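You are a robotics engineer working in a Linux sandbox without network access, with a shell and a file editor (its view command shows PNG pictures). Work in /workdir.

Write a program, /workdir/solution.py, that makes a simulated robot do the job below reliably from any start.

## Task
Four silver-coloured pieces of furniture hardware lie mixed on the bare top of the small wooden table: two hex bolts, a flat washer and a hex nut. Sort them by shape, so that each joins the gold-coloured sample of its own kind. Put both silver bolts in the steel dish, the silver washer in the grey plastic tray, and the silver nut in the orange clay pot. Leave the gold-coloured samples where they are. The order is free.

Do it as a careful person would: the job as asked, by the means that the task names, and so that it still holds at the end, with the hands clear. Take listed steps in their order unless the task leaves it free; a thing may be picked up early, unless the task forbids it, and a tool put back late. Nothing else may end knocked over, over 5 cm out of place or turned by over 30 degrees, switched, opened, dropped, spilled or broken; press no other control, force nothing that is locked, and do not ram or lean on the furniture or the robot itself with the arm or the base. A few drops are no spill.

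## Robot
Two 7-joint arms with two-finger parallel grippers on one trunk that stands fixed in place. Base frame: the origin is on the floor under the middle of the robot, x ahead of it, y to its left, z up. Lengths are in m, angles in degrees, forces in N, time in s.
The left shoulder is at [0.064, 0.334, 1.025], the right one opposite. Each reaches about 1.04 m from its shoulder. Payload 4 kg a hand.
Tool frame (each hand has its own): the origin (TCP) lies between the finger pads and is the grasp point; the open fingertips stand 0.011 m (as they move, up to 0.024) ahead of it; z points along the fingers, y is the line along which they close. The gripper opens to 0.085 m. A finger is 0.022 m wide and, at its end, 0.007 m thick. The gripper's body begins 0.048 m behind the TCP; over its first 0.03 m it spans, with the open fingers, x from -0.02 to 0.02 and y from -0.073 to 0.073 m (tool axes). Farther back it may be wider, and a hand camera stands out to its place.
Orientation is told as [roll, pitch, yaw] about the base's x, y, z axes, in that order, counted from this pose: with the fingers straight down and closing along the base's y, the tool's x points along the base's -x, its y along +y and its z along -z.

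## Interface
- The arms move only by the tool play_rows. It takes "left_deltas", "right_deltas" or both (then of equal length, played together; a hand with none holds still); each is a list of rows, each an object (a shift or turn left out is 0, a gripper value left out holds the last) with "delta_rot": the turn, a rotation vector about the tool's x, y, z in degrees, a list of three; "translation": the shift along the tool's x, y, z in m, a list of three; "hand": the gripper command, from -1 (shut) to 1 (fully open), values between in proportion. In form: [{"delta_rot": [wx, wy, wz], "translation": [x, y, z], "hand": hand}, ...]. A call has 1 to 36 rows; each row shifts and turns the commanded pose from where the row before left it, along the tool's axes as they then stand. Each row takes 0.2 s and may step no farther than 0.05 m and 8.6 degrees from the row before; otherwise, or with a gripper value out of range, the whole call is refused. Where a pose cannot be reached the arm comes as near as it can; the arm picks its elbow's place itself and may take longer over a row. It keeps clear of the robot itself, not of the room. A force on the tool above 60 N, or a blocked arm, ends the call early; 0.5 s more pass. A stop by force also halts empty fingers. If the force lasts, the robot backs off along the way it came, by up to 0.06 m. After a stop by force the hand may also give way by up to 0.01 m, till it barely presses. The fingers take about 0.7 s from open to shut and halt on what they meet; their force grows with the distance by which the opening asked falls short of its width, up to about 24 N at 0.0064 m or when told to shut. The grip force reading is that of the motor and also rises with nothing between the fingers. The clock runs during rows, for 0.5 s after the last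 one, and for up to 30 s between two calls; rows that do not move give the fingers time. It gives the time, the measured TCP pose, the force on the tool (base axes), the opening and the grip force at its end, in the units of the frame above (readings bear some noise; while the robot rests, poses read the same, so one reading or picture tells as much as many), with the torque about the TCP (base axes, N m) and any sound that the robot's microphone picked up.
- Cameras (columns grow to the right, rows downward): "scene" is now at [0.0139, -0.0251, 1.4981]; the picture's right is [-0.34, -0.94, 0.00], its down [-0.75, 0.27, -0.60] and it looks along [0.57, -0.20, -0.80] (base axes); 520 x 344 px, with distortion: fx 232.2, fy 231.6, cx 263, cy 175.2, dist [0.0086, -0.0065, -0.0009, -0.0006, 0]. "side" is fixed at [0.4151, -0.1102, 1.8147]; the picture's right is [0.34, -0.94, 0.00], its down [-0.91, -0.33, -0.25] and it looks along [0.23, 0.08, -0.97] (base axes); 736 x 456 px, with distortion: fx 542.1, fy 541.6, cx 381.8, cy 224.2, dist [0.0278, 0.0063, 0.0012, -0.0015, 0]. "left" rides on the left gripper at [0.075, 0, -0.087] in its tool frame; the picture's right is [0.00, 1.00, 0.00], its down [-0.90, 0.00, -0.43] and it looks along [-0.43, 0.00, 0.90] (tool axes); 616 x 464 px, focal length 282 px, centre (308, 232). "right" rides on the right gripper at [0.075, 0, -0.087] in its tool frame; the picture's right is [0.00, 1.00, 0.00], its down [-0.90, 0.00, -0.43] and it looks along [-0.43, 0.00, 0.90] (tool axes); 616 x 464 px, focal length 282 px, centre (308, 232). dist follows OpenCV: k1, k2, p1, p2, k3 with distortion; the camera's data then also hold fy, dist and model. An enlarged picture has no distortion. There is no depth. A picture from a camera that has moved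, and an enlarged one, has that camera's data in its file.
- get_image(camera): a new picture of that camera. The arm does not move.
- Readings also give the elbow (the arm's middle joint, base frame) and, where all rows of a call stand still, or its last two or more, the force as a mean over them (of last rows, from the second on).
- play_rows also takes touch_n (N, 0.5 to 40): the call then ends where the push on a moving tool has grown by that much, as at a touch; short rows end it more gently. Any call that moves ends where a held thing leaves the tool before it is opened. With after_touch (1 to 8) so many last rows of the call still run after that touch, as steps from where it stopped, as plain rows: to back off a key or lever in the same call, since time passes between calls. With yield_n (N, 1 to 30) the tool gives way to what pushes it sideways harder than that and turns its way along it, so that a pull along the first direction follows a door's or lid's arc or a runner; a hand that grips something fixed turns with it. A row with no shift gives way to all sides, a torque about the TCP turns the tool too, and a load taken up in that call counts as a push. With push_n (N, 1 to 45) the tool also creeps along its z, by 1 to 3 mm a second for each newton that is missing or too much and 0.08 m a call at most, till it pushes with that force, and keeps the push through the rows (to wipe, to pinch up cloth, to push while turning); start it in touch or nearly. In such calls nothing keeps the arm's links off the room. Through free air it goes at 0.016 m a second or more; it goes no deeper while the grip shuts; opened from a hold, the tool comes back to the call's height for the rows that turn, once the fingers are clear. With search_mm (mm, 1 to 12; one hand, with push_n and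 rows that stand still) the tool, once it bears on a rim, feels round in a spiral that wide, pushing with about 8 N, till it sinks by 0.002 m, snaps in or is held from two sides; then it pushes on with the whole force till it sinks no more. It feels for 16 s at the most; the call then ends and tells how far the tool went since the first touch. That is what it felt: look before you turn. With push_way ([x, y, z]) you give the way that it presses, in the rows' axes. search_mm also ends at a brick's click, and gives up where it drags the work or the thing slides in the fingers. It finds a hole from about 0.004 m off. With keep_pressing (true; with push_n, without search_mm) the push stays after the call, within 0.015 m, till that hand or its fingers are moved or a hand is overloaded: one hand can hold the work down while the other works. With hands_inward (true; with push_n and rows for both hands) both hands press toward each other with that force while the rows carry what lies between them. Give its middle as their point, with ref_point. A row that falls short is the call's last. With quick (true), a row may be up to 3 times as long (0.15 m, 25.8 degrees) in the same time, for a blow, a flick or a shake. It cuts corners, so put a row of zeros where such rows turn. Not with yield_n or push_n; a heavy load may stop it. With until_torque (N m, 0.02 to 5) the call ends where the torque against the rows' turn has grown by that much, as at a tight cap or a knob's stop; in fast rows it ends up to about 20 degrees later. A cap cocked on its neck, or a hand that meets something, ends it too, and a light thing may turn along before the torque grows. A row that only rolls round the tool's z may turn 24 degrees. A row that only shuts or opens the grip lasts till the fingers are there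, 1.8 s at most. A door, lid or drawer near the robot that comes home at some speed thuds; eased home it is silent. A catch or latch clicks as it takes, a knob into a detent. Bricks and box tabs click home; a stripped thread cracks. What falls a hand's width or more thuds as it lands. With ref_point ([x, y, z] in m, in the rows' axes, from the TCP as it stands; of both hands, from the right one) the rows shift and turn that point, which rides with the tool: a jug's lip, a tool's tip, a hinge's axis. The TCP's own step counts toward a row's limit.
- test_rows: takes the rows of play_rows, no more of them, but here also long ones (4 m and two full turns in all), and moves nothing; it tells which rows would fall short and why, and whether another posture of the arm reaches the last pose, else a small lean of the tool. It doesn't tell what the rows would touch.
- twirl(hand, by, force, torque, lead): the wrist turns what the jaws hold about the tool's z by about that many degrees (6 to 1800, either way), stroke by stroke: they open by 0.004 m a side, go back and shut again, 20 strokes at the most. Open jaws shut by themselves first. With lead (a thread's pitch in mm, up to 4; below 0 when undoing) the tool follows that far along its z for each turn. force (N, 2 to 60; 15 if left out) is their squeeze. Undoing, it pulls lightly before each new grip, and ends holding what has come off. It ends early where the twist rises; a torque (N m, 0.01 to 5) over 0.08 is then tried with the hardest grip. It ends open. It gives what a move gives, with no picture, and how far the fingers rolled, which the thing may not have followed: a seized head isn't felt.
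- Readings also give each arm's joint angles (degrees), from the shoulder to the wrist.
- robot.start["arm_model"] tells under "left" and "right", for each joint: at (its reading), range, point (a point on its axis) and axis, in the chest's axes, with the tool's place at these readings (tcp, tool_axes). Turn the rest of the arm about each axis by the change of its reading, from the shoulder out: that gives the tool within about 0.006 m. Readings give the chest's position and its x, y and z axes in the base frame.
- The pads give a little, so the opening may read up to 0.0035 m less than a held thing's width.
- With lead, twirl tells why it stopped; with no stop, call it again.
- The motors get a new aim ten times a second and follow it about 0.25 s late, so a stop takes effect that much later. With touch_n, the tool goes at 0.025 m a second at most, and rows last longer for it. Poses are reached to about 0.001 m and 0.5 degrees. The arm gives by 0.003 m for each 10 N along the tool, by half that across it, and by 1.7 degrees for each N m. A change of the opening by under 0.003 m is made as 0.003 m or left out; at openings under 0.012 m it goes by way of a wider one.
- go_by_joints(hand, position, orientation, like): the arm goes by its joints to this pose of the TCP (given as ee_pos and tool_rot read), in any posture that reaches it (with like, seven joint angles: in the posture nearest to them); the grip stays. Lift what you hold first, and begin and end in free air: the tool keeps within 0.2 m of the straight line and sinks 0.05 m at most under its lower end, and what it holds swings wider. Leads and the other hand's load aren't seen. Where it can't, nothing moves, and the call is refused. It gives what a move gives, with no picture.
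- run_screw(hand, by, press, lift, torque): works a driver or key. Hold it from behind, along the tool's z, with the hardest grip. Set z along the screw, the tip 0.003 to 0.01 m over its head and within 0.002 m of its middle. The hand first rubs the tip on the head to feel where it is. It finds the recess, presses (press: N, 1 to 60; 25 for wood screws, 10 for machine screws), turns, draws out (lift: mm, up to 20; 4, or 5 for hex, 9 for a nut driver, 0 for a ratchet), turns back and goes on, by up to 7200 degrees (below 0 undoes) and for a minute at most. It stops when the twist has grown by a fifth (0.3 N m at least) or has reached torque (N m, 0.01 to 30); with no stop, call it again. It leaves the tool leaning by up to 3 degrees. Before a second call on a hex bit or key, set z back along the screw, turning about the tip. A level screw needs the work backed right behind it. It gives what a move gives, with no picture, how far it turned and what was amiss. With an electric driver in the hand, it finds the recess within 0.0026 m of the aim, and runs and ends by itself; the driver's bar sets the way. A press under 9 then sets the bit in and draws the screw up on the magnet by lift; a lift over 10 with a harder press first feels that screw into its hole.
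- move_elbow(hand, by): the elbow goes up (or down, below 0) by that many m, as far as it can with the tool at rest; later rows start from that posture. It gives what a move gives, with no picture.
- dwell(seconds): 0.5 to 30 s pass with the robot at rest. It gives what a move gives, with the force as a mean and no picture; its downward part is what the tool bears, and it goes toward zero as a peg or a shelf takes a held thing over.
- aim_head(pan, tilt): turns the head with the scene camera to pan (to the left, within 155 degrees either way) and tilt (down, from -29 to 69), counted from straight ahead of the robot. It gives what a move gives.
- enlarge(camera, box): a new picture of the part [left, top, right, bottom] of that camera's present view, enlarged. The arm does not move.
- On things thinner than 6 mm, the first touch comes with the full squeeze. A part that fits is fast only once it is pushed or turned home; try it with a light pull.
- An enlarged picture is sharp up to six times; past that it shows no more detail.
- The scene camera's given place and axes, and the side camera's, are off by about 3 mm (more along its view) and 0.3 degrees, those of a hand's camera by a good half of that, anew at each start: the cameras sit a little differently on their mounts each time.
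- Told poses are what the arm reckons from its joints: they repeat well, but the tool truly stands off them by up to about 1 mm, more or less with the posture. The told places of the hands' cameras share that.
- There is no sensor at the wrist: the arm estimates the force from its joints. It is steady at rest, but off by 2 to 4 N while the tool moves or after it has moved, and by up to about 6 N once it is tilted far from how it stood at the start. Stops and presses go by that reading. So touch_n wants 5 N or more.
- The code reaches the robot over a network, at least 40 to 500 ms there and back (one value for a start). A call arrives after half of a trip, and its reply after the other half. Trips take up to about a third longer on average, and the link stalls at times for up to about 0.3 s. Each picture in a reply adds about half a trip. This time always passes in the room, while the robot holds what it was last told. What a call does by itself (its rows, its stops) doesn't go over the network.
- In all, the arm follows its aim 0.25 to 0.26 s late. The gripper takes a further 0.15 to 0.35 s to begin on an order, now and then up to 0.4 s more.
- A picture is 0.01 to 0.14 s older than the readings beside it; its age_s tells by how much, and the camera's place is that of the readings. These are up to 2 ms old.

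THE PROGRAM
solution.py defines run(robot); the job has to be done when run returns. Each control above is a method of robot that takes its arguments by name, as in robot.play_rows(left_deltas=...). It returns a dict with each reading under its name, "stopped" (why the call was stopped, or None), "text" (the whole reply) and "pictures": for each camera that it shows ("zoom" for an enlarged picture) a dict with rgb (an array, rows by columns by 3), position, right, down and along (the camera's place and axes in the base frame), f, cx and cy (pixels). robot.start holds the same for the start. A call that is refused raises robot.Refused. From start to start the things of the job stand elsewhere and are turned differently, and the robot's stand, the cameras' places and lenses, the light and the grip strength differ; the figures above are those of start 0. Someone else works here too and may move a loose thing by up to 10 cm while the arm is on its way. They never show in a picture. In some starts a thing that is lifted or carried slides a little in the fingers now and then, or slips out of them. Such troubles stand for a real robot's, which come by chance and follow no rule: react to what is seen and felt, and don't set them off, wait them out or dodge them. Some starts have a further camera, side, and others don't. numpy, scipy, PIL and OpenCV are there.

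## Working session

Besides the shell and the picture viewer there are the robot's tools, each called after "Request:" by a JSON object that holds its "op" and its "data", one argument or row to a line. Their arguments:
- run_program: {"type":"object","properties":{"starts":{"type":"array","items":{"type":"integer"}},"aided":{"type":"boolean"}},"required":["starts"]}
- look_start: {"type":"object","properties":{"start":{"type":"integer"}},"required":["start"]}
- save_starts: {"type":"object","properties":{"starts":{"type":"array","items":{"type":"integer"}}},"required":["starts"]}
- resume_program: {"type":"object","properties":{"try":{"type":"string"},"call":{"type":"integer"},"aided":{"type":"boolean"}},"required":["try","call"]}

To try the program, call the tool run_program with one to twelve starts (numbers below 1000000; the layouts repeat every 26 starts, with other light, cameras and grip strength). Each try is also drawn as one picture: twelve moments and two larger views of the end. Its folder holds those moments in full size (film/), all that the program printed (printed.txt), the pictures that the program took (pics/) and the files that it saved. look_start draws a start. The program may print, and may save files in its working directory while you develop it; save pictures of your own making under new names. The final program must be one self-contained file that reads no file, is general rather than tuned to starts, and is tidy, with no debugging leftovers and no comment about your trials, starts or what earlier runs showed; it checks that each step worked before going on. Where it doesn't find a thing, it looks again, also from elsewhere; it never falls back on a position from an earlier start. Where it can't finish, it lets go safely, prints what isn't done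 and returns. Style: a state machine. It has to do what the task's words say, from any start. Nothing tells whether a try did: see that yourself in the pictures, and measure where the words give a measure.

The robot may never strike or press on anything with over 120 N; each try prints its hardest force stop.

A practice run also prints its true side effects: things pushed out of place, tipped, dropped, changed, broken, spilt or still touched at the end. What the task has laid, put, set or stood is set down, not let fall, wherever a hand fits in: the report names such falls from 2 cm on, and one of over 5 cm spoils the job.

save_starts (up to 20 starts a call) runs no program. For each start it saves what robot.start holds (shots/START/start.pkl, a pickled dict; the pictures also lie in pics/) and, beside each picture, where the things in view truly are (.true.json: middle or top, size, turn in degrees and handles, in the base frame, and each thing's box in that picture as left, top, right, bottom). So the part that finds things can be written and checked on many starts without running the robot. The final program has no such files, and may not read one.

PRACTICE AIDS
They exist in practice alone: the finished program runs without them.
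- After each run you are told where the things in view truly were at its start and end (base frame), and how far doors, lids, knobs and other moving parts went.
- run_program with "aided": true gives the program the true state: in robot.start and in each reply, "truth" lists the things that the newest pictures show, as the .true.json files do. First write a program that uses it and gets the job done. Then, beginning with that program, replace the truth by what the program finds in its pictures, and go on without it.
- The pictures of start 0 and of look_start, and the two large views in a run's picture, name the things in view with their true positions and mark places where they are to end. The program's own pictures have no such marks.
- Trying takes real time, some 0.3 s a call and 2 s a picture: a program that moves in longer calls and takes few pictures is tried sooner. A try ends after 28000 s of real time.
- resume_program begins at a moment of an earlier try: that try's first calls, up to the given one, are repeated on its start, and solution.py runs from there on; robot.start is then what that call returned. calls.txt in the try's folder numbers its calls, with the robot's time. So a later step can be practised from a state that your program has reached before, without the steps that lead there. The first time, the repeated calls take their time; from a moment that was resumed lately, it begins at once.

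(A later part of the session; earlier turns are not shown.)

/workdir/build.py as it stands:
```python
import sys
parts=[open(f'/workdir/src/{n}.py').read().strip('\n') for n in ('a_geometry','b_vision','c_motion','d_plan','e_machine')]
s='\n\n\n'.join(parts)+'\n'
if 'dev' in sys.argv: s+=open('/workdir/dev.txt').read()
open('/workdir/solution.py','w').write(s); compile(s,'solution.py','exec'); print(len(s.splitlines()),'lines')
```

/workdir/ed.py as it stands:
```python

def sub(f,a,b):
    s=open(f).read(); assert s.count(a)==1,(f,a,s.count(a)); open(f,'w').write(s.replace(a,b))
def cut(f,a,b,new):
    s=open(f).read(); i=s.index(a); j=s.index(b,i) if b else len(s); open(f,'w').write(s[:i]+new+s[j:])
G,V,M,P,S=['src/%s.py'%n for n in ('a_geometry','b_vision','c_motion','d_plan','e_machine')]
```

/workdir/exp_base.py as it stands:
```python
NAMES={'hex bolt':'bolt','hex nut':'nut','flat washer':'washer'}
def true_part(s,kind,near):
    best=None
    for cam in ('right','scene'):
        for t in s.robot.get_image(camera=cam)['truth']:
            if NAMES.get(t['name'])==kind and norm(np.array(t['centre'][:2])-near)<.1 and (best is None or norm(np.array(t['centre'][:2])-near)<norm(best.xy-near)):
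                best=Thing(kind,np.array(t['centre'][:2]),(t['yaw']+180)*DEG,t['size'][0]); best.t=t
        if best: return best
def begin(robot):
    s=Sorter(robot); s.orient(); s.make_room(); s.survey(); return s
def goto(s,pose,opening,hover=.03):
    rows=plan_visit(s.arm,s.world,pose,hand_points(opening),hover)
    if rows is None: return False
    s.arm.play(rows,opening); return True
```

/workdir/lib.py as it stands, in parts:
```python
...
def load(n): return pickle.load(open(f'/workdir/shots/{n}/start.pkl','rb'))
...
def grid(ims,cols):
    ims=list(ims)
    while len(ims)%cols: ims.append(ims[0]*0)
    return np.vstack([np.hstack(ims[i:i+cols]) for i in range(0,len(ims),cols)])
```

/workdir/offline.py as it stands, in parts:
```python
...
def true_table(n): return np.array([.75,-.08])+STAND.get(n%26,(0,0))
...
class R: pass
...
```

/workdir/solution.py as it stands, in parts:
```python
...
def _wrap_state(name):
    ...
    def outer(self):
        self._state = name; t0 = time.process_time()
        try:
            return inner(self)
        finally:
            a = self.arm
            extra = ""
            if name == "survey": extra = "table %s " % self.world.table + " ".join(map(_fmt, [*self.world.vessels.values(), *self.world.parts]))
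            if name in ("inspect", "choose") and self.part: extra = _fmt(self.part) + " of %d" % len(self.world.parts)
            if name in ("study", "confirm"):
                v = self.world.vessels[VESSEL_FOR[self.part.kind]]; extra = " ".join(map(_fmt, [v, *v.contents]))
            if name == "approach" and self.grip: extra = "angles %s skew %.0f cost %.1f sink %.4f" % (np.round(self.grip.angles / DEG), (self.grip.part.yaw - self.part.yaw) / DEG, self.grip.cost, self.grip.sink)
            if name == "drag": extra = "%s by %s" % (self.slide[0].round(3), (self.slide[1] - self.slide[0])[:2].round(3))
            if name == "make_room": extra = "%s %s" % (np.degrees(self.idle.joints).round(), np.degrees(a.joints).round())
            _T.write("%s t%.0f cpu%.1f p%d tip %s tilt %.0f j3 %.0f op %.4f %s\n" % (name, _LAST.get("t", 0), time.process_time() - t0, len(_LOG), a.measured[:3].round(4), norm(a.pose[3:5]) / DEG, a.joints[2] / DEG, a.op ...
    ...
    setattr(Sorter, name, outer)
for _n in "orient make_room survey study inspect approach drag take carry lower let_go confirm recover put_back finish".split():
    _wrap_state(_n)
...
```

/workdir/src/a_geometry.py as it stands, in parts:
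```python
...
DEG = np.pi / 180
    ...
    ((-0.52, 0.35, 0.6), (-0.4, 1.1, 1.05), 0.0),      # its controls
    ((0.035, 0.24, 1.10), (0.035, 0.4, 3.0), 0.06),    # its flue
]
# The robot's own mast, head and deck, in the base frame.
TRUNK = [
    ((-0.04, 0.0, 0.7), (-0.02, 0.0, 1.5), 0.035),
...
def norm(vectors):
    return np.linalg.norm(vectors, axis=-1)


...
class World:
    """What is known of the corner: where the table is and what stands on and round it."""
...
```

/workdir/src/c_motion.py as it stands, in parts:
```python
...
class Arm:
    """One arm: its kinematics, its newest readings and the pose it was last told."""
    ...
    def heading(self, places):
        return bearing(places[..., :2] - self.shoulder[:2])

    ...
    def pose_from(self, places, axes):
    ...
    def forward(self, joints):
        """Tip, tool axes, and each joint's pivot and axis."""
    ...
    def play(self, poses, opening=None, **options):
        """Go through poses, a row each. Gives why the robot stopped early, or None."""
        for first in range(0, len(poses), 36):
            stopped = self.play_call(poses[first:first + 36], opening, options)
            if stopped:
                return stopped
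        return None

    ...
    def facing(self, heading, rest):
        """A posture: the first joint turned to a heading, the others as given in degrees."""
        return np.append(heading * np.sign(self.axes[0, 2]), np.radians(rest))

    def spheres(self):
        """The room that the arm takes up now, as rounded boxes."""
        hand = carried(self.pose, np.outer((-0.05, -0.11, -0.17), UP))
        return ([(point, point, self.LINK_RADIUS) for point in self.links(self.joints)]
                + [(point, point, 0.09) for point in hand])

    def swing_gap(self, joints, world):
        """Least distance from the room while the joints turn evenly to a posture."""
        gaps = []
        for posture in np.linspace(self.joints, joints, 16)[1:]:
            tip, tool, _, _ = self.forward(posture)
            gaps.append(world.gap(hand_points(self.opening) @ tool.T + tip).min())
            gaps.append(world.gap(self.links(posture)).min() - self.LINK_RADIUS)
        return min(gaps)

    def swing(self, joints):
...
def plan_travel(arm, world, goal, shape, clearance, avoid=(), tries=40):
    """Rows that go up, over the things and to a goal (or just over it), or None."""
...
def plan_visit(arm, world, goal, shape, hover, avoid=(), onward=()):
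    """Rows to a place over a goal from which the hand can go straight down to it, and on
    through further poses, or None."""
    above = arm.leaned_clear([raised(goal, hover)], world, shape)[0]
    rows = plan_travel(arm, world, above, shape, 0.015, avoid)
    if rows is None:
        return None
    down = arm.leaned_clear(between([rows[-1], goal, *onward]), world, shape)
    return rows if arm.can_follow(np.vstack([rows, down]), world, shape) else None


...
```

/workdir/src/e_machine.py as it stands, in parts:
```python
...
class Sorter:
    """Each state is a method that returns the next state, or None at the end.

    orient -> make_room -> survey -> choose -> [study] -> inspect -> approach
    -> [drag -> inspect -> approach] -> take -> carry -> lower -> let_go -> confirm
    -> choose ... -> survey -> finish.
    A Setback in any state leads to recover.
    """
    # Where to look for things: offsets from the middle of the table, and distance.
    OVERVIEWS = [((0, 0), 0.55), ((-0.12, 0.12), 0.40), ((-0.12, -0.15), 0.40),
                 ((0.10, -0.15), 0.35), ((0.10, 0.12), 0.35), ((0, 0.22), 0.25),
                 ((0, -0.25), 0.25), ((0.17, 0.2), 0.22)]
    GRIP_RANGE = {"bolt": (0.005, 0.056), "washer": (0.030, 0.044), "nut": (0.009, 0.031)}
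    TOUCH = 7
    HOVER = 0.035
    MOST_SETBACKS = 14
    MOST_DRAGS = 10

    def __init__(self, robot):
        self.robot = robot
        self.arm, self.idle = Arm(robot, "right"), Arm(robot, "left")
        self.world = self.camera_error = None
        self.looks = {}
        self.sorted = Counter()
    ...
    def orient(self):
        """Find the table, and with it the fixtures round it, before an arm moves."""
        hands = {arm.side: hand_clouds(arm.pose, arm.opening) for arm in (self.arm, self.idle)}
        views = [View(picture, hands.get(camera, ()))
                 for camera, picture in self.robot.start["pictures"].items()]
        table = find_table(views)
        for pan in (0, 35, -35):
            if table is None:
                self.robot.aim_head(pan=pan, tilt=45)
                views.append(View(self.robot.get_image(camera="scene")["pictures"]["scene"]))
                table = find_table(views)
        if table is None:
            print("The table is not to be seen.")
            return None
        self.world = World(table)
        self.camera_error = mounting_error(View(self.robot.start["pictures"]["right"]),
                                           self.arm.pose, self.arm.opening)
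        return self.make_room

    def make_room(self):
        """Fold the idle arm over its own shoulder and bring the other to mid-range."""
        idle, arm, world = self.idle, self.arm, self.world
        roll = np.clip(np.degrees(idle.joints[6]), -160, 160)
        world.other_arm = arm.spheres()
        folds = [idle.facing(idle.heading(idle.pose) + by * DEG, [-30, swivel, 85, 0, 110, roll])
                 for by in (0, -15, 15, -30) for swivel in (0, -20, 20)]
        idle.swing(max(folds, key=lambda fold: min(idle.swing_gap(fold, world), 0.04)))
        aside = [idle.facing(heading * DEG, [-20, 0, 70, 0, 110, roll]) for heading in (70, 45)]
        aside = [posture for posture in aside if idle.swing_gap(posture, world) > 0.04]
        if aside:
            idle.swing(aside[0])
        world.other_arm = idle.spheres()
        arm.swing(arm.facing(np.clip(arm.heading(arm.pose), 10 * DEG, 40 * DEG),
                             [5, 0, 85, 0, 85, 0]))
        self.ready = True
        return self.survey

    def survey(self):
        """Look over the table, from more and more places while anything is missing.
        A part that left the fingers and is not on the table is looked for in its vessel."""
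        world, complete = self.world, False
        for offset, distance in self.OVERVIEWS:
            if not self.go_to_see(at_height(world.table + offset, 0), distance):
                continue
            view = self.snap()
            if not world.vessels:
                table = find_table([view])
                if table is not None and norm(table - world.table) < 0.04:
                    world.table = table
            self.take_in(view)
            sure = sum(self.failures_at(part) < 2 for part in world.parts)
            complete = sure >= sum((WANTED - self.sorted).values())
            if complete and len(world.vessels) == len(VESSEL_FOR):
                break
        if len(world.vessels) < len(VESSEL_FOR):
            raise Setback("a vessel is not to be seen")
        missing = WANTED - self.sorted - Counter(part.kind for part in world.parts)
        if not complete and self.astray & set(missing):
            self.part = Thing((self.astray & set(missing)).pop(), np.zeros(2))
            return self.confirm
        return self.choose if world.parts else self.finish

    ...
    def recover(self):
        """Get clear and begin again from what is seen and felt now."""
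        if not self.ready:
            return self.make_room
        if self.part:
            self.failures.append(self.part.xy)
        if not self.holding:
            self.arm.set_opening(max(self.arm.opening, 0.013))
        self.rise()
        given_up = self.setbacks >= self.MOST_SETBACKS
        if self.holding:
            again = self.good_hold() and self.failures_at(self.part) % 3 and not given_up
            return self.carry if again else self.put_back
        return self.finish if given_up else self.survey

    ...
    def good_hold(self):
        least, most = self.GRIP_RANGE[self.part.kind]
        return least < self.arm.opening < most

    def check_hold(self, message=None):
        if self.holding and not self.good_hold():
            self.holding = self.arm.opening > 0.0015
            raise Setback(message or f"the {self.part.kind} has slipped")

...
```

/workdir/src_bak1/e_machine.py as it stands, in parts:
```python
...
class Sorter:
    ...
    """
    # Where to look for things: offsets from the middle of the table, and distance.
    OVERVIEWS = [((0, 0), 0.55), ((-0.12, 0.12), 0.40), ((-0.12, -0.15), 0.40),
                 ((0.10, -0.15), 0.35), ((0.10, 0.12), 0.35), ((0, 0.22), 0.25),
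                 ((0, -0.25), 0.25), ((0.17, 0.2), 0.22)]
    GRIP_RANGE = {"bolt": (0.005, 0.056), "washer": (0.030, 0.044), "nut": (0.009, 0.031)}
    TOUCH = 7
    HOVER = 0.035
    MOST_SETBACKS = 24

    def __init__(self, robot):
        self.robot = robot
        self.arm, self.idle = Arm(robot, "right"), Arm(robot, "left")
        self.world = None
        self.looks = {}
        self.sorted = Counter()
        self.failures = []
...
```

Request:
{"op": "run_program", "data": {
  "starts": [9,13,16],
  "aided": true
}}

```text
start 9: the program ran to its end; ended at 16 s after 14 calls; force stops 0; side effects: none; picture: runs/016_start9/film.png
truly, at the start (base frame, m): hex bolt middle [0.569, 0.18, 0.81], turned -164.0 degrees; steel parts dish middle [0.676, -0.03, 0.816], turned -90.0 degrees; hex bolt middle [0.516, -0.294, 0.808], turned 105.0 degrees; flat washer middle [0.533, -0.051, 0.801], turned 38.0 degrees; mini paint tray middle [0.706, -0.24, 0.817], turned -90.0 degrees; hex nut middle [0.659, -0.344, 0.806], turned -128.0 degrees; clay pot middle [0.676, 0.11, 0.839], turned -90.0 degrees; furnace service switch middle [0.262, 0.315, 0.865], turned to 25.0 degrees (shut -25.0, open 25.0); flat washer middle [0.746, -0.24, 0.804], turned -90.0 degrees
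truly, at the end (base frame, m): hex bolt middle [0.569, 0.18, 0.81], turned -164.0 degrees; steel parts dish middle [0.676, -0.03, 0.816], turned -90.0 degrees; hex bolt middle [0.516, -0.294, 0.808], turned 105.0 degrees; flat washer middle [0.533, -0.051, 0.801], turned 38.0 degrees; mini paint tray middle [0.706, -0.24, 0.817], turned -90.0 degrees; hex nut middle [0.659, -0.344, 0.806], turned -128.0 degrees; clay pot middle [0.676, 0.11, 0.839], turned -90.0 degrees; furnace service switch middle [0.262, 0.315, 0.865], turned to 25.0 degrees (shut -25.0, open 25.0); flat washer middle [0.746, -0.24, 0.804], turned -90.0 degrees
truly, parts that move: furnace service switch turns from -25 (shut) to 25 (open) degrees: 25 at the start, 25 to 25 on the way, 25 at the end
['scene', 'right', 'left', 'side']

start 13: the program ran to its end; ended at 17 s after 14 calls; force stops 0; side effects: none; picture: runs/016_start13/film.png
truly, at the start (base frame, m): hex bolt middle [0.672, 0.067, 0.81], turned -132.0 degrees; steel parts dish middle [0.773, -0.03, 0.816], turned -90.0 degrees; hex bolt middle [0.632, -0.18, 0.808], turned 60.0 degrees; flat washer middle [0.68, 0.145, 0.801], turned 37.0 degrees; mini paint tray middle [0.803, -0.24, 0.817], turned -90.0 degrees; hex nut middle [0.621, -0.269, 0.806], turned 24.0 degrees; clay pot middle [0.773, 0.11, 0.839], turned -90.0 degrees; furnace service switch middle [0.362, 0.315, 0.865], turned to 25.0 degrees (shut -25.0, open 25.0)
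truly, at the end (base frame, m): hex bolt middle [0.672, 0.067, 0.81], turned -132.0 degrees; steel parts dish middle [0.773, -0.03, 0.816], turned -90.0 degrees; hex bolt middle [0.632, -0.18, 0.808], turned 60.0 degrees; flat washer middle [0.68, 0.145, 0.801], turned 37.0 degrees; mini paint tray middle [0.803, -0.24, 0.817], turned -90.0 degrees; hex nut middle [0.621, -0.269, 0.806], turned 24.0 degrees; clay pot middle [0.773, 0.11, 0.839], turned -90.0 degrees; furnace service switch middle [0.362, 0.315, 0.865], turned to 25.0 degrees (shut -25.0, open 25.0)
truly, parts that move: furnace service switch turns from -25 (shut) to 25 (open) degrees: 25 at the start, 25 to 25 on the way, 25 at the end
['scene', 'right', 'left', 'side']

start 16: the program ran to its end; ended at 16 s after 14 calls; force stops 0; side effects: none; picture: runs/016_start16/film.png
truly, at the start (base frame, m): hex bolt middle [0.271, 0.114, 0.81], turned 101.0 degrees; steel parts dish middle [0.53, 0.125, 0.816], turned -90.0 degrees; hex bolt middle [0.359, -0.027, 0.808], turned 15.0 degrees; flat washer middle [0.407, -0.081, 0.801], turned 65.0 degrees; mini paint tray middle [0.56, -0.085, 0.817], turned -90.0 degrees; hex nut middle [0.58, 0.013, 0.806], turned 107.0 degrees; clay pot middle [0.53, 0.265, 0.839], turned -90.0 degrees; flat washer middle [0.6, -0.085, 0.804], turned -90.0 degrees; gas alarm test key middle [0.712, 0.17, 1.23], slid to -0.0 (shut 0.0, open 0.004); hex bolt middle [0.53, 0.125, 0.814], turned -90.0 degrees; hex nut middle [0.53, 0.265, 0.811], turned -90.0 degrees
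truly, at the end (base frame, m): hex bolt middle [0.271, 0.114, 0.81], turned 101.0 degrees; steel parts dish middle [0.53, 0.125, 0.816], turned -90.0 degrees; hex bolt middle [0.359, -0.027, 0.808], turned 15.0 degrees; flat washer middle [0.407, -0.081, 0.801], turned 65.0 degrees; mini paint tray middle [0.56, -0.085, 0.817], turned -90.0 degrees; hex nut middle [0.58, 0.013, 0.806], turned 107.0 degrees; clay pot middle [0.53, 0.265, 0.839], turned -90.0 degrees; flat washer middle [0.6, -0.085, 0.804], turned -90.0 degrees; gas alarm test key middle [0.712, 0.17, 1.23], slid to -0.0 (shut 0.0, open 0.004); hex bolt middle [0.53, 0.125, 0.814], turned -90.0 degrees; hex nut middle [0.53, 0.265, 0.811], turned -90.0 degrees
truly, parts that move: gas alarm test key slides from 0 (shut) to 4 (open) mm: -0 at the start, -0 to -0 on the way, -0 at the end
['scene', 'right', 'left', 'side']
```

```bash
cd /workdir && python3 build.py dev; rm -f v/a.png; python3 - <<'E'
import pickle,cv2,numpy as np
from lib import grid
ims=[]
for n in (9,13,16):
    P=pickle.load(open(f'runs/016_start{n}/P.pkl','rb'))
    for i in (0,1,2): ims.append(np.ascontiguousarray(P[i]['rgb'][...,::-1]))
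cv2.imwrite('v/a.png',grid(ims,3))
E
```

```text
1710 lines
```

View /workdir/v/a.png

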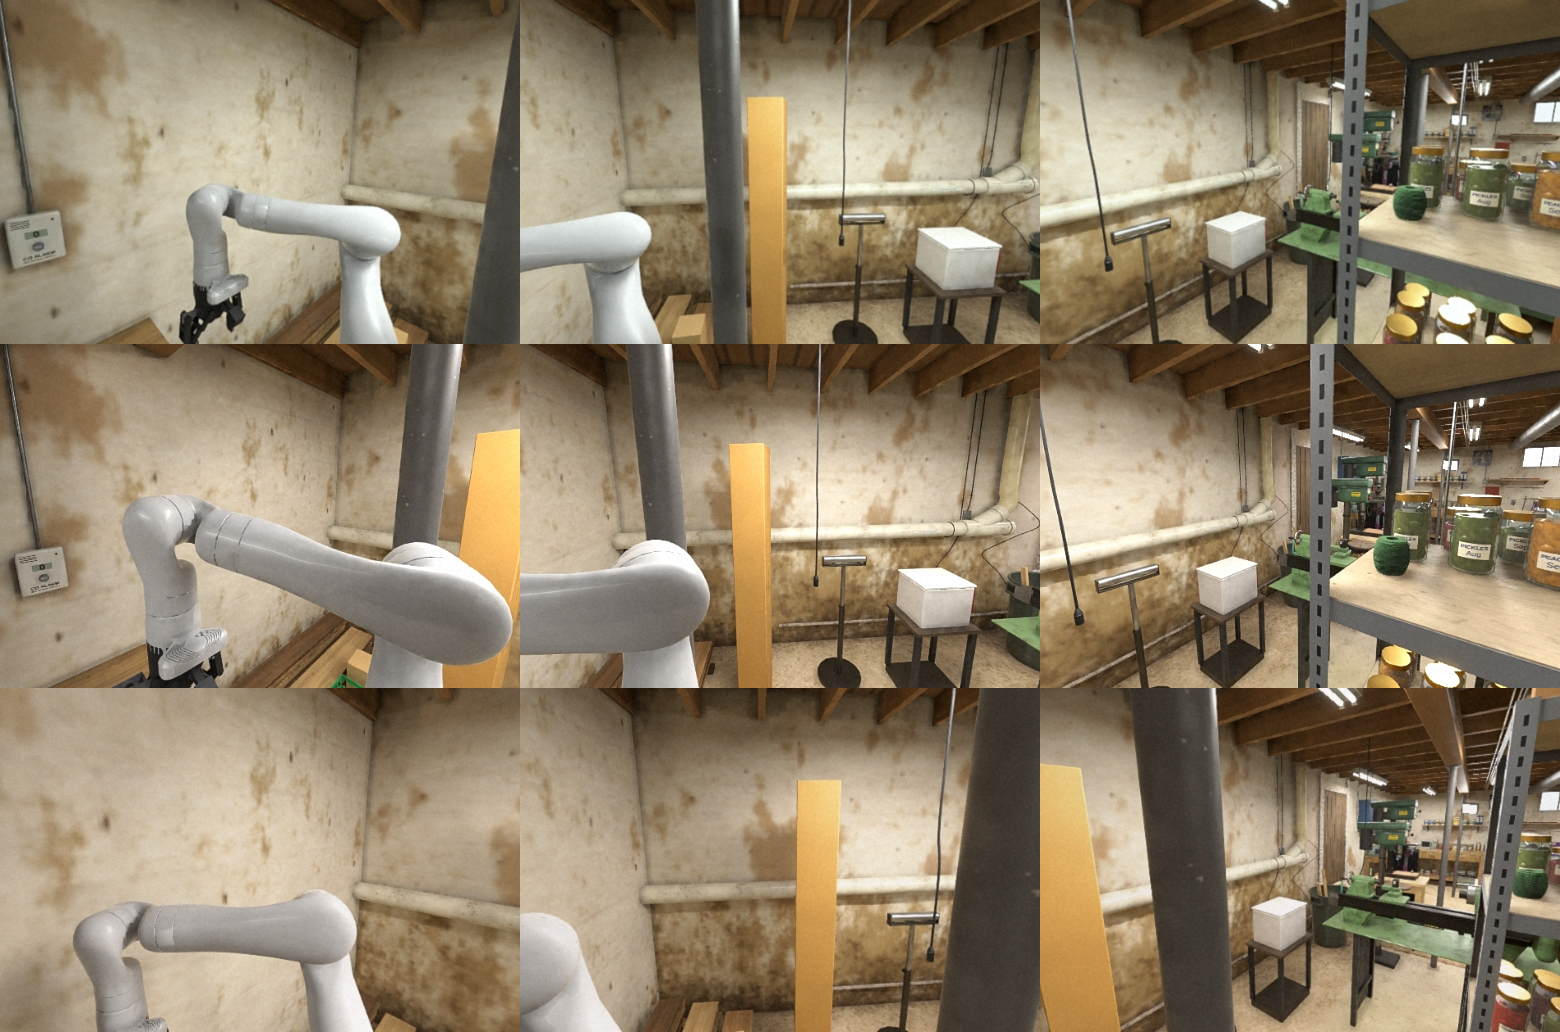

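```bash
cd /workdir && rm -f v/a.png; python3 - <<'E'
import pickle,cv2,numpy as np
from lib import grid
from offline import true_table
P={n:pickle.load(open(f'runs/016_start{n}/P.pkl','rb')) for n in (9,13,16)}
def ray(n,i,u,v):
    p=P[n][i]; K=np.array([[p['f'],0,p['cx']],[0,p.get('fy',p['f']),p['cy']],[0,0,1]])
    x,y=cv2.undistortPoints(np.array([[[u,v]]],float),K,np.array(p['dist']))[0,0]
    d=x*np.array(p['right'])+y*np.array(p['down'])+np.array(p['along'])
    return np.array(p['position'][:2])-true_table(n),d[:2]/np.linalg.norm(d[:2])
def circ(obs):
    A=[];b=[]
    for n,i,u,v,s in obs:
        o,d=ray(n,i,u,v); nr=np.array([d[1],-d[0]]); A.append([*nr,s]); b.append(nr@o)
    x=np.linalg.lstsq(np.array(A),np.array(b),rcond=None)[0]; print(x.round(3),(np.array(A)@x-b).round(3))
circ([(9,1,702-520,150,-1),(9,1,743-520,150,1),(13,1,637-520,456-344,-1),(13,1,677-520,456-344,1),(16,2,1141-1040,850-688,-1),(16,2,1221-1040,850-688,1)])
circ([(9,1,748-520,120,-1),(9,1,787-520,120,1),(13,1,730-520,460-344,-1),(13,1,770-520,460-344,1),(16,1,797-520,800-688,-1),(16,1,841-520,800-688,1)])
circ([(9,2,1344-1040,130,-1),(9,2,1362-1040,130,1),(13,2,1311-1040,470-344,-1),(13,2,1332-1040,470-344,1),(16,2,1502-1040,800-688,-1),(16,2,1522-1040,800-688,1)])
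ims=[np.ascontiguousarray(P[n][i]['rgb'][...,::-1]) for n in (13,) for i in (4,5,3)]
cv2.imwrite('v/a.png',grid(ims,3))
E
```

```text
[-0.747 -0.43   0.031] [-0.001 -0.005  0.     0.004  0.001  0.001]
[-0.848 -1.478  0.112] [-0.004 -0.003  0.008 -0.003 -0.004  0.006]
[-1.311 -0.165  0.016] [-0.002 -0.002  0.002  0.002  0.     0.001]
```

View /workdir/v/a.png

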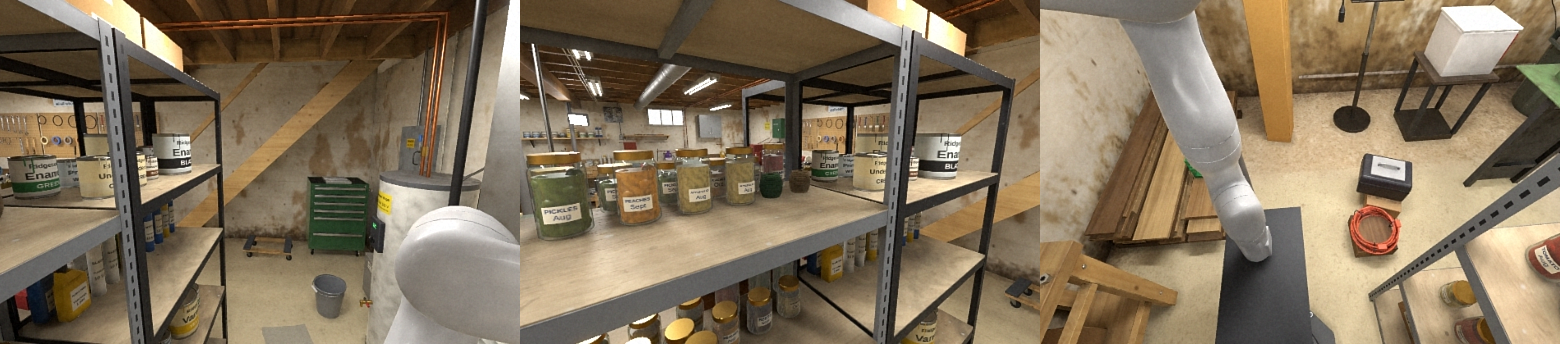

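```bash
cd /workdir && cat > t1.py <<'E'
from ed import *
sub(G,'''    ((0.035, 0.24, 1.10), (0.035, 0.4, 3.0), 0.06),    # its flue
''','''    ((0.035, 0.24, 1.10), (0.035, 0.4, 3.0), 0.06),    # its flue
    ((-0.75, -0.43, 0.0), (-0.75, -0.43, 3.0), 0.06),  # ceiling post
    ((-3.0, -0.2, 0.0), (-1.28, 3.0, 3.0), 0.0),       # shelves
''')
cut(M,'    def swing_gap(self','        for posture in np.linspace','''    def swing_gap(self, postures, world):
        """Least distance from the room while the joints turn evenly through postures."""
        gaps, chain = [], [self.joints, *postures]
''')
sub(M,'for posture in np.linspace(self.joints, joints, 16)[1:]:','for posture in np.vstack(np.linspace(chain[:-1], chain[1:], 16)[1:]):')
cut(S,'        return self.make_room\n\n    def make_room','    def survey','''        return self.make_room

    def make_room(self):
        """Fold the idle arm over its own shoulder, and turn it aside if there is room."""
        idle, world = self.idle, self.world
        roll = np.clip(np.degrees(idle.joints[6]), -160, 160)
        world.other_arm = self.arm.spheres()
        folds = [idle.facing(idle.heading(idle.pose) + by * DEG, [-30, swivel, 85, 0, 110, roll])
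                 for by in (0, -15, 15, -30) for swivel in (0, -20, 20)]
        idle.swing(max(folds, key=lambda fold: min(idle.swing_gap([fold], world), 0.04)))
        aside = [idle.facing(heading * DEG, [-20, 0, 70, 0, 110, roll]) for heading in (70, 45)]
        aside = [posture for posture in aside if idle.swing_gap([posture], world) > 0.04]
        if aside:
            idle.swing(aside[0])
        return self.get_ready

    def get_ready(self):
        """Bring the working arm's joints to mid-range, by way of an upright upper arm if that
        keeps the elbow farther from the room."""
        arm, world = self.arm, self.world
        self.ready = True
        world.other_arm = self.idle.spheres()
        middle = arm.facing(np.clip(arm.heading(arm.pose), 10 * DEG, 40 * DEG),
                            [5, 0, 85, 0, 85, 0])
        upright = arm.joints * [1, 0, 1, 1, 0, 1, 1]
        for posture in max([middle], [upright, middle],
                           key=lambda way: min(arm.swing_gap(way, world), 0.04)):
            arm.swing(posture)
        return self.survey

''')
sub(S,'''        if not self.ready:
            return self.make_room''','''        if not self.ready:
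            return self.get_ready if self.world else self.orient''')
sub(S,'''    orient -> make_room -> survey -> choose -> [study] -> inspect -> approach
''','''    orient -> make_room -> get_ready -> survey -> choose -> [study] -> inspect -> approach
''')
sub(S,'MOST_SETBACKS = 14','MOST_SETBACKS = 24')
sub(M,'rows = plan_travel(arm, world, above, shape, 0.015, avoid)','rows = plan_travel(arm, world, above, shape, 0.010, avoid)')
sub(S,'''        if self.holding and not self.good_hold():
            self.holding''','''        if self.holding and not self.good_hold():
            self.arm.play([self.arm.pose] * 2)
            self.holding''')
sub('dev.txt','make_room survey','make_room get_ready survey')
sub('dev.txt','if name == "make_room"','if name == "get_ready"')
E
python3 t1.py && sed -i 's/s.make_room(); /s.make_room(); s.get_ready(); /' exp_base.py && python3 build.py dev && cat > sw.py <<'E'
from offline import *
exec(open('src/e_machine.py').read())
def fake(self,j):
    g=self.swing_gap([j],W); OUT.append('%s%s g%.0f'%(self.side[0],np.degrees(j[:3]).round().astype(int).tolist(),g*1000))
    self.joints=j; t,a,_,_=self.forward(j); self.pose=self.pose_from(t,a)
Arm.swing=fake
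for n in map(int,sys.argv[1:]):
    r=R(); r.start=load(n); s=Sorter(r); W=s.world=World(true_table(n)); OUT=[]
    s.make_room(); s.get_ready()
    if len([o for o in OUT if o[0]=='r'])>1 or min(int(o.split('g')[1]) for o in OUT)<40: print(n,*OUT)
E
OMP_NUM_THREADS=1 python3 sw.py $(seq 0 39)
```

```text
1723 lines
2 l[60, -30, -20] g18 l[-70, -20, 0] g56 r[110, 0, 70] g41 r[10, 5, 0] g123
3 l[41, -30, -20] g34 l[-70, -20, 0] g72 r[14, 5, 0] g16
4 l[-54, -30, 20] g38 l[-70, -20, 0] g59 r[18, 5, 0] g66
5 l[57, -30, 0] g34 l[-70, -20, 0] g59 r[17, 5, 0] g67
6 l[53, -30, -20] g16 l[-70, -20, 0] g55 r[18, 5, 0] g72
7 l[61, -30, -20] g13 l[-70, -20, 0] g56 r[120, 0, 71] g67 r[12, 5, 0] g123
8 l[55, -30, -20] g27 l[-70, -20, 0] g55 r[20, 5, 0] g75
9 l[36, -30, -20] g43 l[-70, -20, 0] g53 r[122, 0, 78] g44 r[10, 5, 0] g75
11 l[59, -30, -20] g10 l[-70, -20, 0] g55 r[113, 0, 62] g44 r[10, 5, 0] g123
14 l[63, -30, -20] g37 l[-70, -20, 0] g56 r[20, 5, 0] g74
17 l[58, -30, 0] g35 l[-70, -20, 0] g59 r[17, 5, 0] g64
20 l[54, -30, -20] g18 l[-70, -20, 0] g55 r[23, 5, 0] g75
24 l[41, -30, 0] g46 l[-70, -20, 0] g58 r[111, 0, 71] g19 r[10, 5, 0] g75
25 l[59, -30, 0] g39 l[-70, -20, 0] g59 r[27, 5, 0] g69
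26 l[32, -30, -20] g48 l[-70, -20, 0] g52 r[118, 0, 81] g35 r[10, 5, 0] g75
27 l[32, -30, -20] g51 l[-70, -20, 0] g52 r[111, 0, 70] g20 r[10, 5, 0] g75
28 l[54, -30, -20] g36 l[-70, -20, 0] g54 r[10, 5, 0] g123
29 l[56, -30, -20] g33 l[-70, -20, 0] g72 r[13, 5, 0] g9
30 l[53, -30, -20] g12 l[-70, -20, 0] g56 r[19, 5, 0] g68
32 l[54, -30, -20] g15 l[-70, -20, 0] g55 r[15, 5, 0] g55
33 l[58, -30, -20] g9 l[-70, -20, 0] g56 r[15, 5, 0] g92
36 l[62, -30, -20] g23 l[-70, -20, 0] g56 r[33, 5, 0] g76
37 l[68, -30, -20] g34 l[-70, -20, 0] g56 r[124, 0, 74] g77 r[13, 5, 0] g123
39 l[35, -30, 0] g60 l[-70, -20, 0] g72 r[131, 0, 73] g-14 r[14, 5, 0] g69
```

```bash
cd /workdir && wc -l src/*.py && cat src/c_motion.py
```

```text
  298 src/a_geometry.py
  382 src/b_vision.py
  304 src/c_motion.py
  234 src/d_plan.py
  448 src/e_machine.py
 1666 total
# ----------------------------------------------------------------------------------------
# Moving
# ----------------------------------------------------------------------------------------

def between(poses, step=0.02, angle=7 * DEG):
    """A chain of poses cut into rows; the first pose is left out."""
    rows = []
    for a, b in zip(poses, poses[1:]):
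        count = max(norm(b[:3] - a[:3]) / step,
                    (norm(b[3:5] - a[3:5]) + abs(b[5] - a[5])) / angle, 1)
        rows.extend(np.linspace(a, b, int(np.ceil(count)) + 1)[1:])
    return np.array(rows)


class Arm:
    """One arm: its kinematics, its newest readings and the pose it was last told."""
    WRIST_REACH = 0.729
    HAND_LENGTH = 0.3095 + TIP
    MAX_TWIST = 150 * DEG
    LINK_RADIUS = 0.05
    ROOM_GAP = 0.010

    def __init__(self, robot, side):
        self.robot, self.side = robot, side
        model = robot.start["arm_model"][side]
        origin = np.array(robot.start["chest position"])
        chest = np.array(robot.start["chest axes"])
        self.zero = np.radians(model["at"])
        self.limits = np.radians(model["range"])
        self.pivots = np.array(model["point"]) @ chest + origin
        self.axes = np.array(model["axis"]) @ chest
        self.axes /= norm(self.axes)[:, None]
        self.zero_tool = Rotation.from_matrix((model["tool_axes"] @ chest).T).as_matrix()
        self.zero_tip = model["tcp"] @ chest + origin + TIP * self.zero_tool[:, 2]
        self.shoulder = np.append(self.pivots[0, :2], self.pivots[1, 2])
        self.note(robot.start)
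        self.pose = self.measured

    def note(self, reply):
        axes = Rotation.from_euler("xyz", reply[f"{self.side}_tool_rot"], degrees=True)
        axes = axes.as_matrix() @ FINGERS_DOWN
        self.measured = self.pose_from(reply[f"{self.side}_ee_pos"] + TIP * axes[:, 2], axes)
        self.joints = np.radians(reply[f"{self.side}_joint angles"])
        self.opening = reply[f"{self.side}_opening"]

    def heading(self, places):
        return bearing(places[..., :2] - self.shoulder[:2])

    def outward(self, poses):
        """The tilt that points the fingers away from the shoulder."""
        heading = self.heading(poses)
        return np.stack([np.sin(heading), -np.cos(heading)], -1)

    def twist(self, poses):
        """Spin away from the middle of the wrist's range, where the camera is outermost."""
        return poses[..., 5] - self.heading(poses) + np.pi

    def pose_from(self, places, axes):
        hinge = np.cross(-UP, axes[..., 2])
        sine = np.maximum(norm(hinge), 1e-9)
        tilt = hinge * (np.arctan2(sine, -axes[..., 2, 2]) / sine)[..., None]
        level = Rotation.from_rotvec(-tilt).as_matrix() @ axes @ FINGERS_DOWN
        middle = self.heading(places) - np.pi
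        tilt[..., 2] = middle + wrap(bearing(level[..., 0]) - middle)
        return np.concatenate([places, tilt], -1)

    def overreach(self, poses):
        wrist = poses[..., :3] - self.HAND_LENGTH * attitude(poses)[..., 2]
        return norm(wrist - self.shoulder) - self.WRIST_REACH

    def within_reach(self, poses):
        """The same places, with the fingers tilted outward as far as the reach needs."""
        poses = np.array(poses, float)
        for _ in range(8):
            lack = np.clip(self.overreach(poses) / self.HAND_LENGTH, 0, 0.25)
            poses[..., 3:5] += self.outward(poses) * lack[..., None]
        return poses

    def leaned_clear(self, poses, world, shape):
        """The same places, with the hand leaning toward the shoulder as far as it must to
        reach them and to keep off the fixtures."""
        poses = self.within_reach(poses)
        shape = thinned(shape)
        tight = np.arange(len(poses))
        for _ in range(20):
            tight = tight[world.gap(carried(poses[tight], shape)).min(-1) < self.ROOM_GAP]
            if not len(tight):
                break
            poses[tight, 3:5] += 1.5 * DEG * self.outward(poses[tight])
        return poses

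    def forward(self, joints):
        """Tip, tool axes, and each joint's pivot and axis."""
        rotation, shift, pivots, axes = np.eye(3), np.zeros(3), [], []
        steps = Rotation.from_rotvec(self.axes * (joints - self.zero)[:, None]).as_matrix()
        for pivot, axis, step in zip(self.pivots, self.axes, steps):
            pivots.append(rotation @ pivot + shift)
            axes.append(rotation @ axis)
            shift = shift + rotation @ (pivot - step @ pivot)
            rotation = rotation @ step
        return (rotation @ self.zero_tip + shift, rotation @ self.zero_tool,
                np.array(pivots), np.array(axes))

    def inverse(self, joints, pose):
        """The posture that reaches a near pose with the least joint motion, or None."""
        wanted = attitude(pose)
        for _ in range(12):
            tip, tool, pivots, axes = self.forward(joints)
            error = np.append(pose[:3] - tip, Rotation.from_matrix(wanted @ tool.T).as_rotvec())
            if np.abs(error).max() < 3e-4:
                return joints
            jacobian = np.hstack([np.cross(axes, tip - pivots), axes])
            joints = joints + jacobian @ np.linalg.solve(
                jacobian.T @ jacobian + 1e-4 * np.eye(6), error)
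        return None

    def links(self, joints):
        """Points along the middle of the arm, from the shoulder to the hand's barrel."""
        tip, tool, pivots, _ = self.forward(joints)
        chain = [pivots[1], pivots[3], pivots[5], tip - 0.2 * tool[:, 2]]
        return np.vstack([np.linspace(a, b, count, endpoint=False)
                          for a, b, count in zip(chain, chain[1:], (10, 8, 4))])

    def can_follow(self, poses, world, shape):
        """Whether hand and arm stay clear of the room and of the joints' limits, and end
        with enough play in the joints to get away again."""
        gaps = world.gap(carried(np.vstack([self.pose, poses]), thinned(shape))).min(-1)
        if gaps.min() < min(self.ROOM_GAP - 0.003, gaps[0] - 0.002):
            return False
        joints, links = self.joints, [self.links(self.joints)]
        for pose in poses:
            before, joints = joints, self.inverse(joints, pose)
            if joints is None or np.abs(joints - before).max() > 25 * DEG:
                return False
            if self.joint_play(joints) < 2 * DEG:
                return False
            links.append(self.links(joints))
        gaps = world.gap(np.array(links)).min(-1) - self.LINK_RADIUS
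        return (gaps.min() >= min(self.ROOM_GAP, gaps[0] - 0.002)
                and self.joint_play(joints) > 10 * DEG)

    def joint_play(self, joints):
        return np.minimum(joints - self.limits[:, 0], self.limits[:, 1] - joints).min()

    def play(self, poses, opening=None, **options):
        """Go through poses, a row each. Gives why the robot stopped early, or None."""
        for first in range(0, len(poses), 36):
            stopped = self.play_call(poses[first:first + 36], opening, options)
            if stopped:
                return stopped
        return None

    def lag(self):
        return norm(self.measured[:3] - self.pose[:3])

    def settle(self, tolerance=0.0014):
        """Come to rest in free air, and give how far from its aim the hand then is.
        A stop can shift the robot's own aim unseen, so the measured pose has the last word."""
        for limit in (tolerance, 0.003, 0.005):
            if self.lag() > limit:
                self.play([self.pose])
        lag = self.lag()
        if lag > tolerance:
            self.pose = self.measured
        return lag

    def play_call(self, poses, opening, options):
        chain = np.vstack([self.pose, poses])
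        axes = attitude(chain)
        tcp = chain[:, :3] - TIP * axes[:, :, 2]
        hand = {} if opening is None else {"hand": 2 * float(opening) / FULL_OPENING - 1}
        rows = [{"translation": (shift @ a).tolist(),
                 "delta_rot": Rotation.from_matrix(a.T @ b).as_rotvec(degrees=True).tolist(),
                 **hand}
                for shift, a, b in zip(np.diff(tcp, axis=0), axes, axes[1:])]
        reply = self.robot.play_rows(**{f"{self.side}_deltas": rows}, **options)
        self.note(reply)
        stopped, reached = reply["stopped"], self.nearest(chain)
        self.measured[5] = reached[5] + wrap(self.measured[5] - reached[5])
        if not stopped:
            self.pose = chain[-1]
        else:
            self.pose = reached if "row's line" in stopped else self.measured
        return stopped

    def nearest(self, chain):
        """The pose along a chain that is most like the measured one."""
        fine = np.vstack([chain[0], between(chain, 0.0003, DEG)])
        return fine[np.argmin(norm(wrap(fine - self.measured) * [1, 1, 1, 0.02, 0.02, 0.02]))]

    def set_opening(self, opening):
        if abs(self.opening - opening) > 0.002:
            self.play([self.pose], opening)

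    def lift_elbow(self):
        """Undo the sideways drift of the elbow that long runs of rows leave behind."""
        if abs(self.joints[2]) > 25 * DEG:
            self.note(self.robot.move_elbow(hand=self.side, by=0.2))

    def facing(self, heading, rest):
        """A posture: the first joint turned to a heading, the others as given in degrees."""
        return np.append(heading * np.sign(self.axes[0, 2]), np.radians(rest))

    def spheres(self):
        """The room that the arm takes up now, as rounded boxes."""
        hand = carried(self.pose, np.outer((-0.05, -0.11, -0.17), UP))
        return ([(point, point, self.LINK_RADIUS) for point in self.links(self.joints)]
                + [(point, point, 0.09) for point in hand])

    def swing_gap(self, postures, world):
        """Least distance from the room while the joints turn evenly through postures."""
        gaps, chain = [], [self.joints, *postures]
        for posture in np.vstack(np.linspace(chain[:-1], chain[1:], 16)[1:]):
            tip, tool, _, _ = self.forward(posture)
            gaps.append(world.gap(hand_points(self.opening) @ tool.T + tip).min())
            gaps.append(world.gap(self.links(posture)).min() - self.LINK_RADIUS)
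        return min(gaps)

    def swing(self, joints):
        tip, tool, _, _ = self.forward(joints)
        angles = Rotation.from_matrix(tool @ FINGERS_DOWN).as_euler("xyz", degrees=True)
        reply = self.robot.go_by_joints(
            hand=self.side, position=(tip - TIP * tool[:, 2]).tolist(),
            orientation=angles.tolist(), like=np.degrees(joints).tolist())
        self.note(reply)
        self.pose = self.measured
        if reply["stopped"] or np.abs(self.joints - joints).max() > 45 * DEG:
            raise Setback(f"the {self.side} arm did not reach its posture")
        self.pose = self.pose_from(tip, tool)


def routes(world, start, goal, avoid):
    """Chains of poses from start to goal, the shortest and least exposed first."""
    spots = list(world.table + lattice((-0.2, -0.25), (0.2, 0.25), 0.05).reshape(-1, 2))
    fronts = [np.array([world.table[0] - 0.2, np.clip(end[1], *world.table[1] + [-0.27, 0.15])])
              for end in (start, goal)]
    found = []
    for vias in [[], fronts, *([spot] for spot in spots)]:
        places = np.array([start[:2], *vias, goal[:2]])
        way = np.cumsum([0, *(norm(np.diff(places, axis=0)) + 1e-4)])
        chain = start + np.outer(way / way[-1], goal - start)
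        chain[:, :2] = places
        track = np.stack([np.interp(np.linspace(0, way[-1], 40), way, c) for c in places.T], 1)
        exposed = [vessel.outside(track) < 0.025 for vessel in avoid]
        if avoid:
            exposed.append(world.off_table(track) > -0.04)
        cost = way[-1] * (1 + 5 * np.sum(exposed) / len(track)) + 0.02 * len(vias)
        found.append((cost, chain))
        if len(vias) == 1:
            turn_at_via = [np.append(chain[1, :3], end[3:]) for end in (start, goal)]
            found.append((cost + 0.05, np.array([start, *turn_at_via, goal])))
    return [chain for _, chain in sorted(found, key=lambda pair: pair[0])]


def plan_travel(arm, world, goal, shape, clearance, avoid=(), tries=40):
    """Rows that go up, over the things and to a goal (or just over it), or None."""
    relief = world.relief()
    for chain in routes(world, arm.pose, goal, avoid)[:tries]:
        poses = np.vstack([arm.pose, between(chain)])
        needed = poses[:, 2] + clearance + relief.rise(
            carried(arm.leaned_clear(poses, world, shape), shape), 0.014)
        rows = np.arange(len(poses))
        ramped = (needed - 0.015 * np.abs(rows - rows[:, None])).max(1)
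        poses[:, 2] = np.maximum(poses[:, 2], ramped)
        climb = between([arm.pose, poses[0]], 0.015)
        poses = arm.leaned_clear(np.vstack([climb, poses]), world, shape)
        poses = between(np.vstack([arm.pose, poses]), 0.035, 8.4 * DEG)
        if arm.can_follow(poses, world, shape):
            return poses
    return None


def plan_visit(arm, world, goal, shape, hover, avoid=(), onward=()):
    """Rows to a place over a goal from which the hand can go straight down to it, and on
    through further poses, or None."""
    above = arm.leaned_clear([raised(goal, hover)], world, shape)[0]
    rows = plan_travel(arm, world, above, shape, 0.010, avoid)
    if rows is None:
        return None
    down = arm.leaned_clear(between([rows[-1], goal, *onward]), world, shape)
    return rows if arm.can_follow(np.vstack([rows, down]), world, shape) else None


def viewpoints(arm, world, target, distance, part=None):
    """Poses that show a point in the free part of the hand camera's view. The steepest come
    first, and those from which no vessel hides the part."""
    sight = np.array([-np.sin(13 * DEG), 0, np.cos(13 * DEG)])
    heading = arm.heading(target)
    grid = combinations(np.arange(-90, 91, 30), np.arange(-30, 31, 10), np.arange(-10, 61, 5))
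    axes = tool_axes(grid * DEG + [heading - np.pi, 0, 0])
    rays = axes @ sight
    poses = arm.pose_from(target - distance * rays - axes @ CAMERA_PLACE, axes)
    wrist = np.array([[0, 0, -0.25], [0, 0, -arm.HAND_LENGTH]])
    fit = ((arm.overreach(poses) < 0) & (poses[:, 2] > TOP + 0.05)
           & (world.gap(carried(poses, wrist)).min(-1) > arm.LINK_RADIUS + 0.03))
    poses, rays = poses[fit], rays[fit]
    cost = np.arccos(-rays[:, 2].clip(-1, 1)) + 0.15 * np.abs(arm.twist(poses))
    if part and min(vessel.outside(part.xy) for vessel in world.vessels.values()) < 0.1:
        eyes, index = np.unique(np.round((target - distance * rays) / 0.025) * 0.025,
                                axis=0, return_inverse=True)
        cost -= 2 * np.array([share_in_sight(eye, world, part) for eye in eyes])[index.ravel()]
    shape = hand_points(FULL_OPENING)
    return (pose for pose in poses[np.argsort(cost)]
            if world.gap(carried(pose, shape)).min() > 0.03)
```

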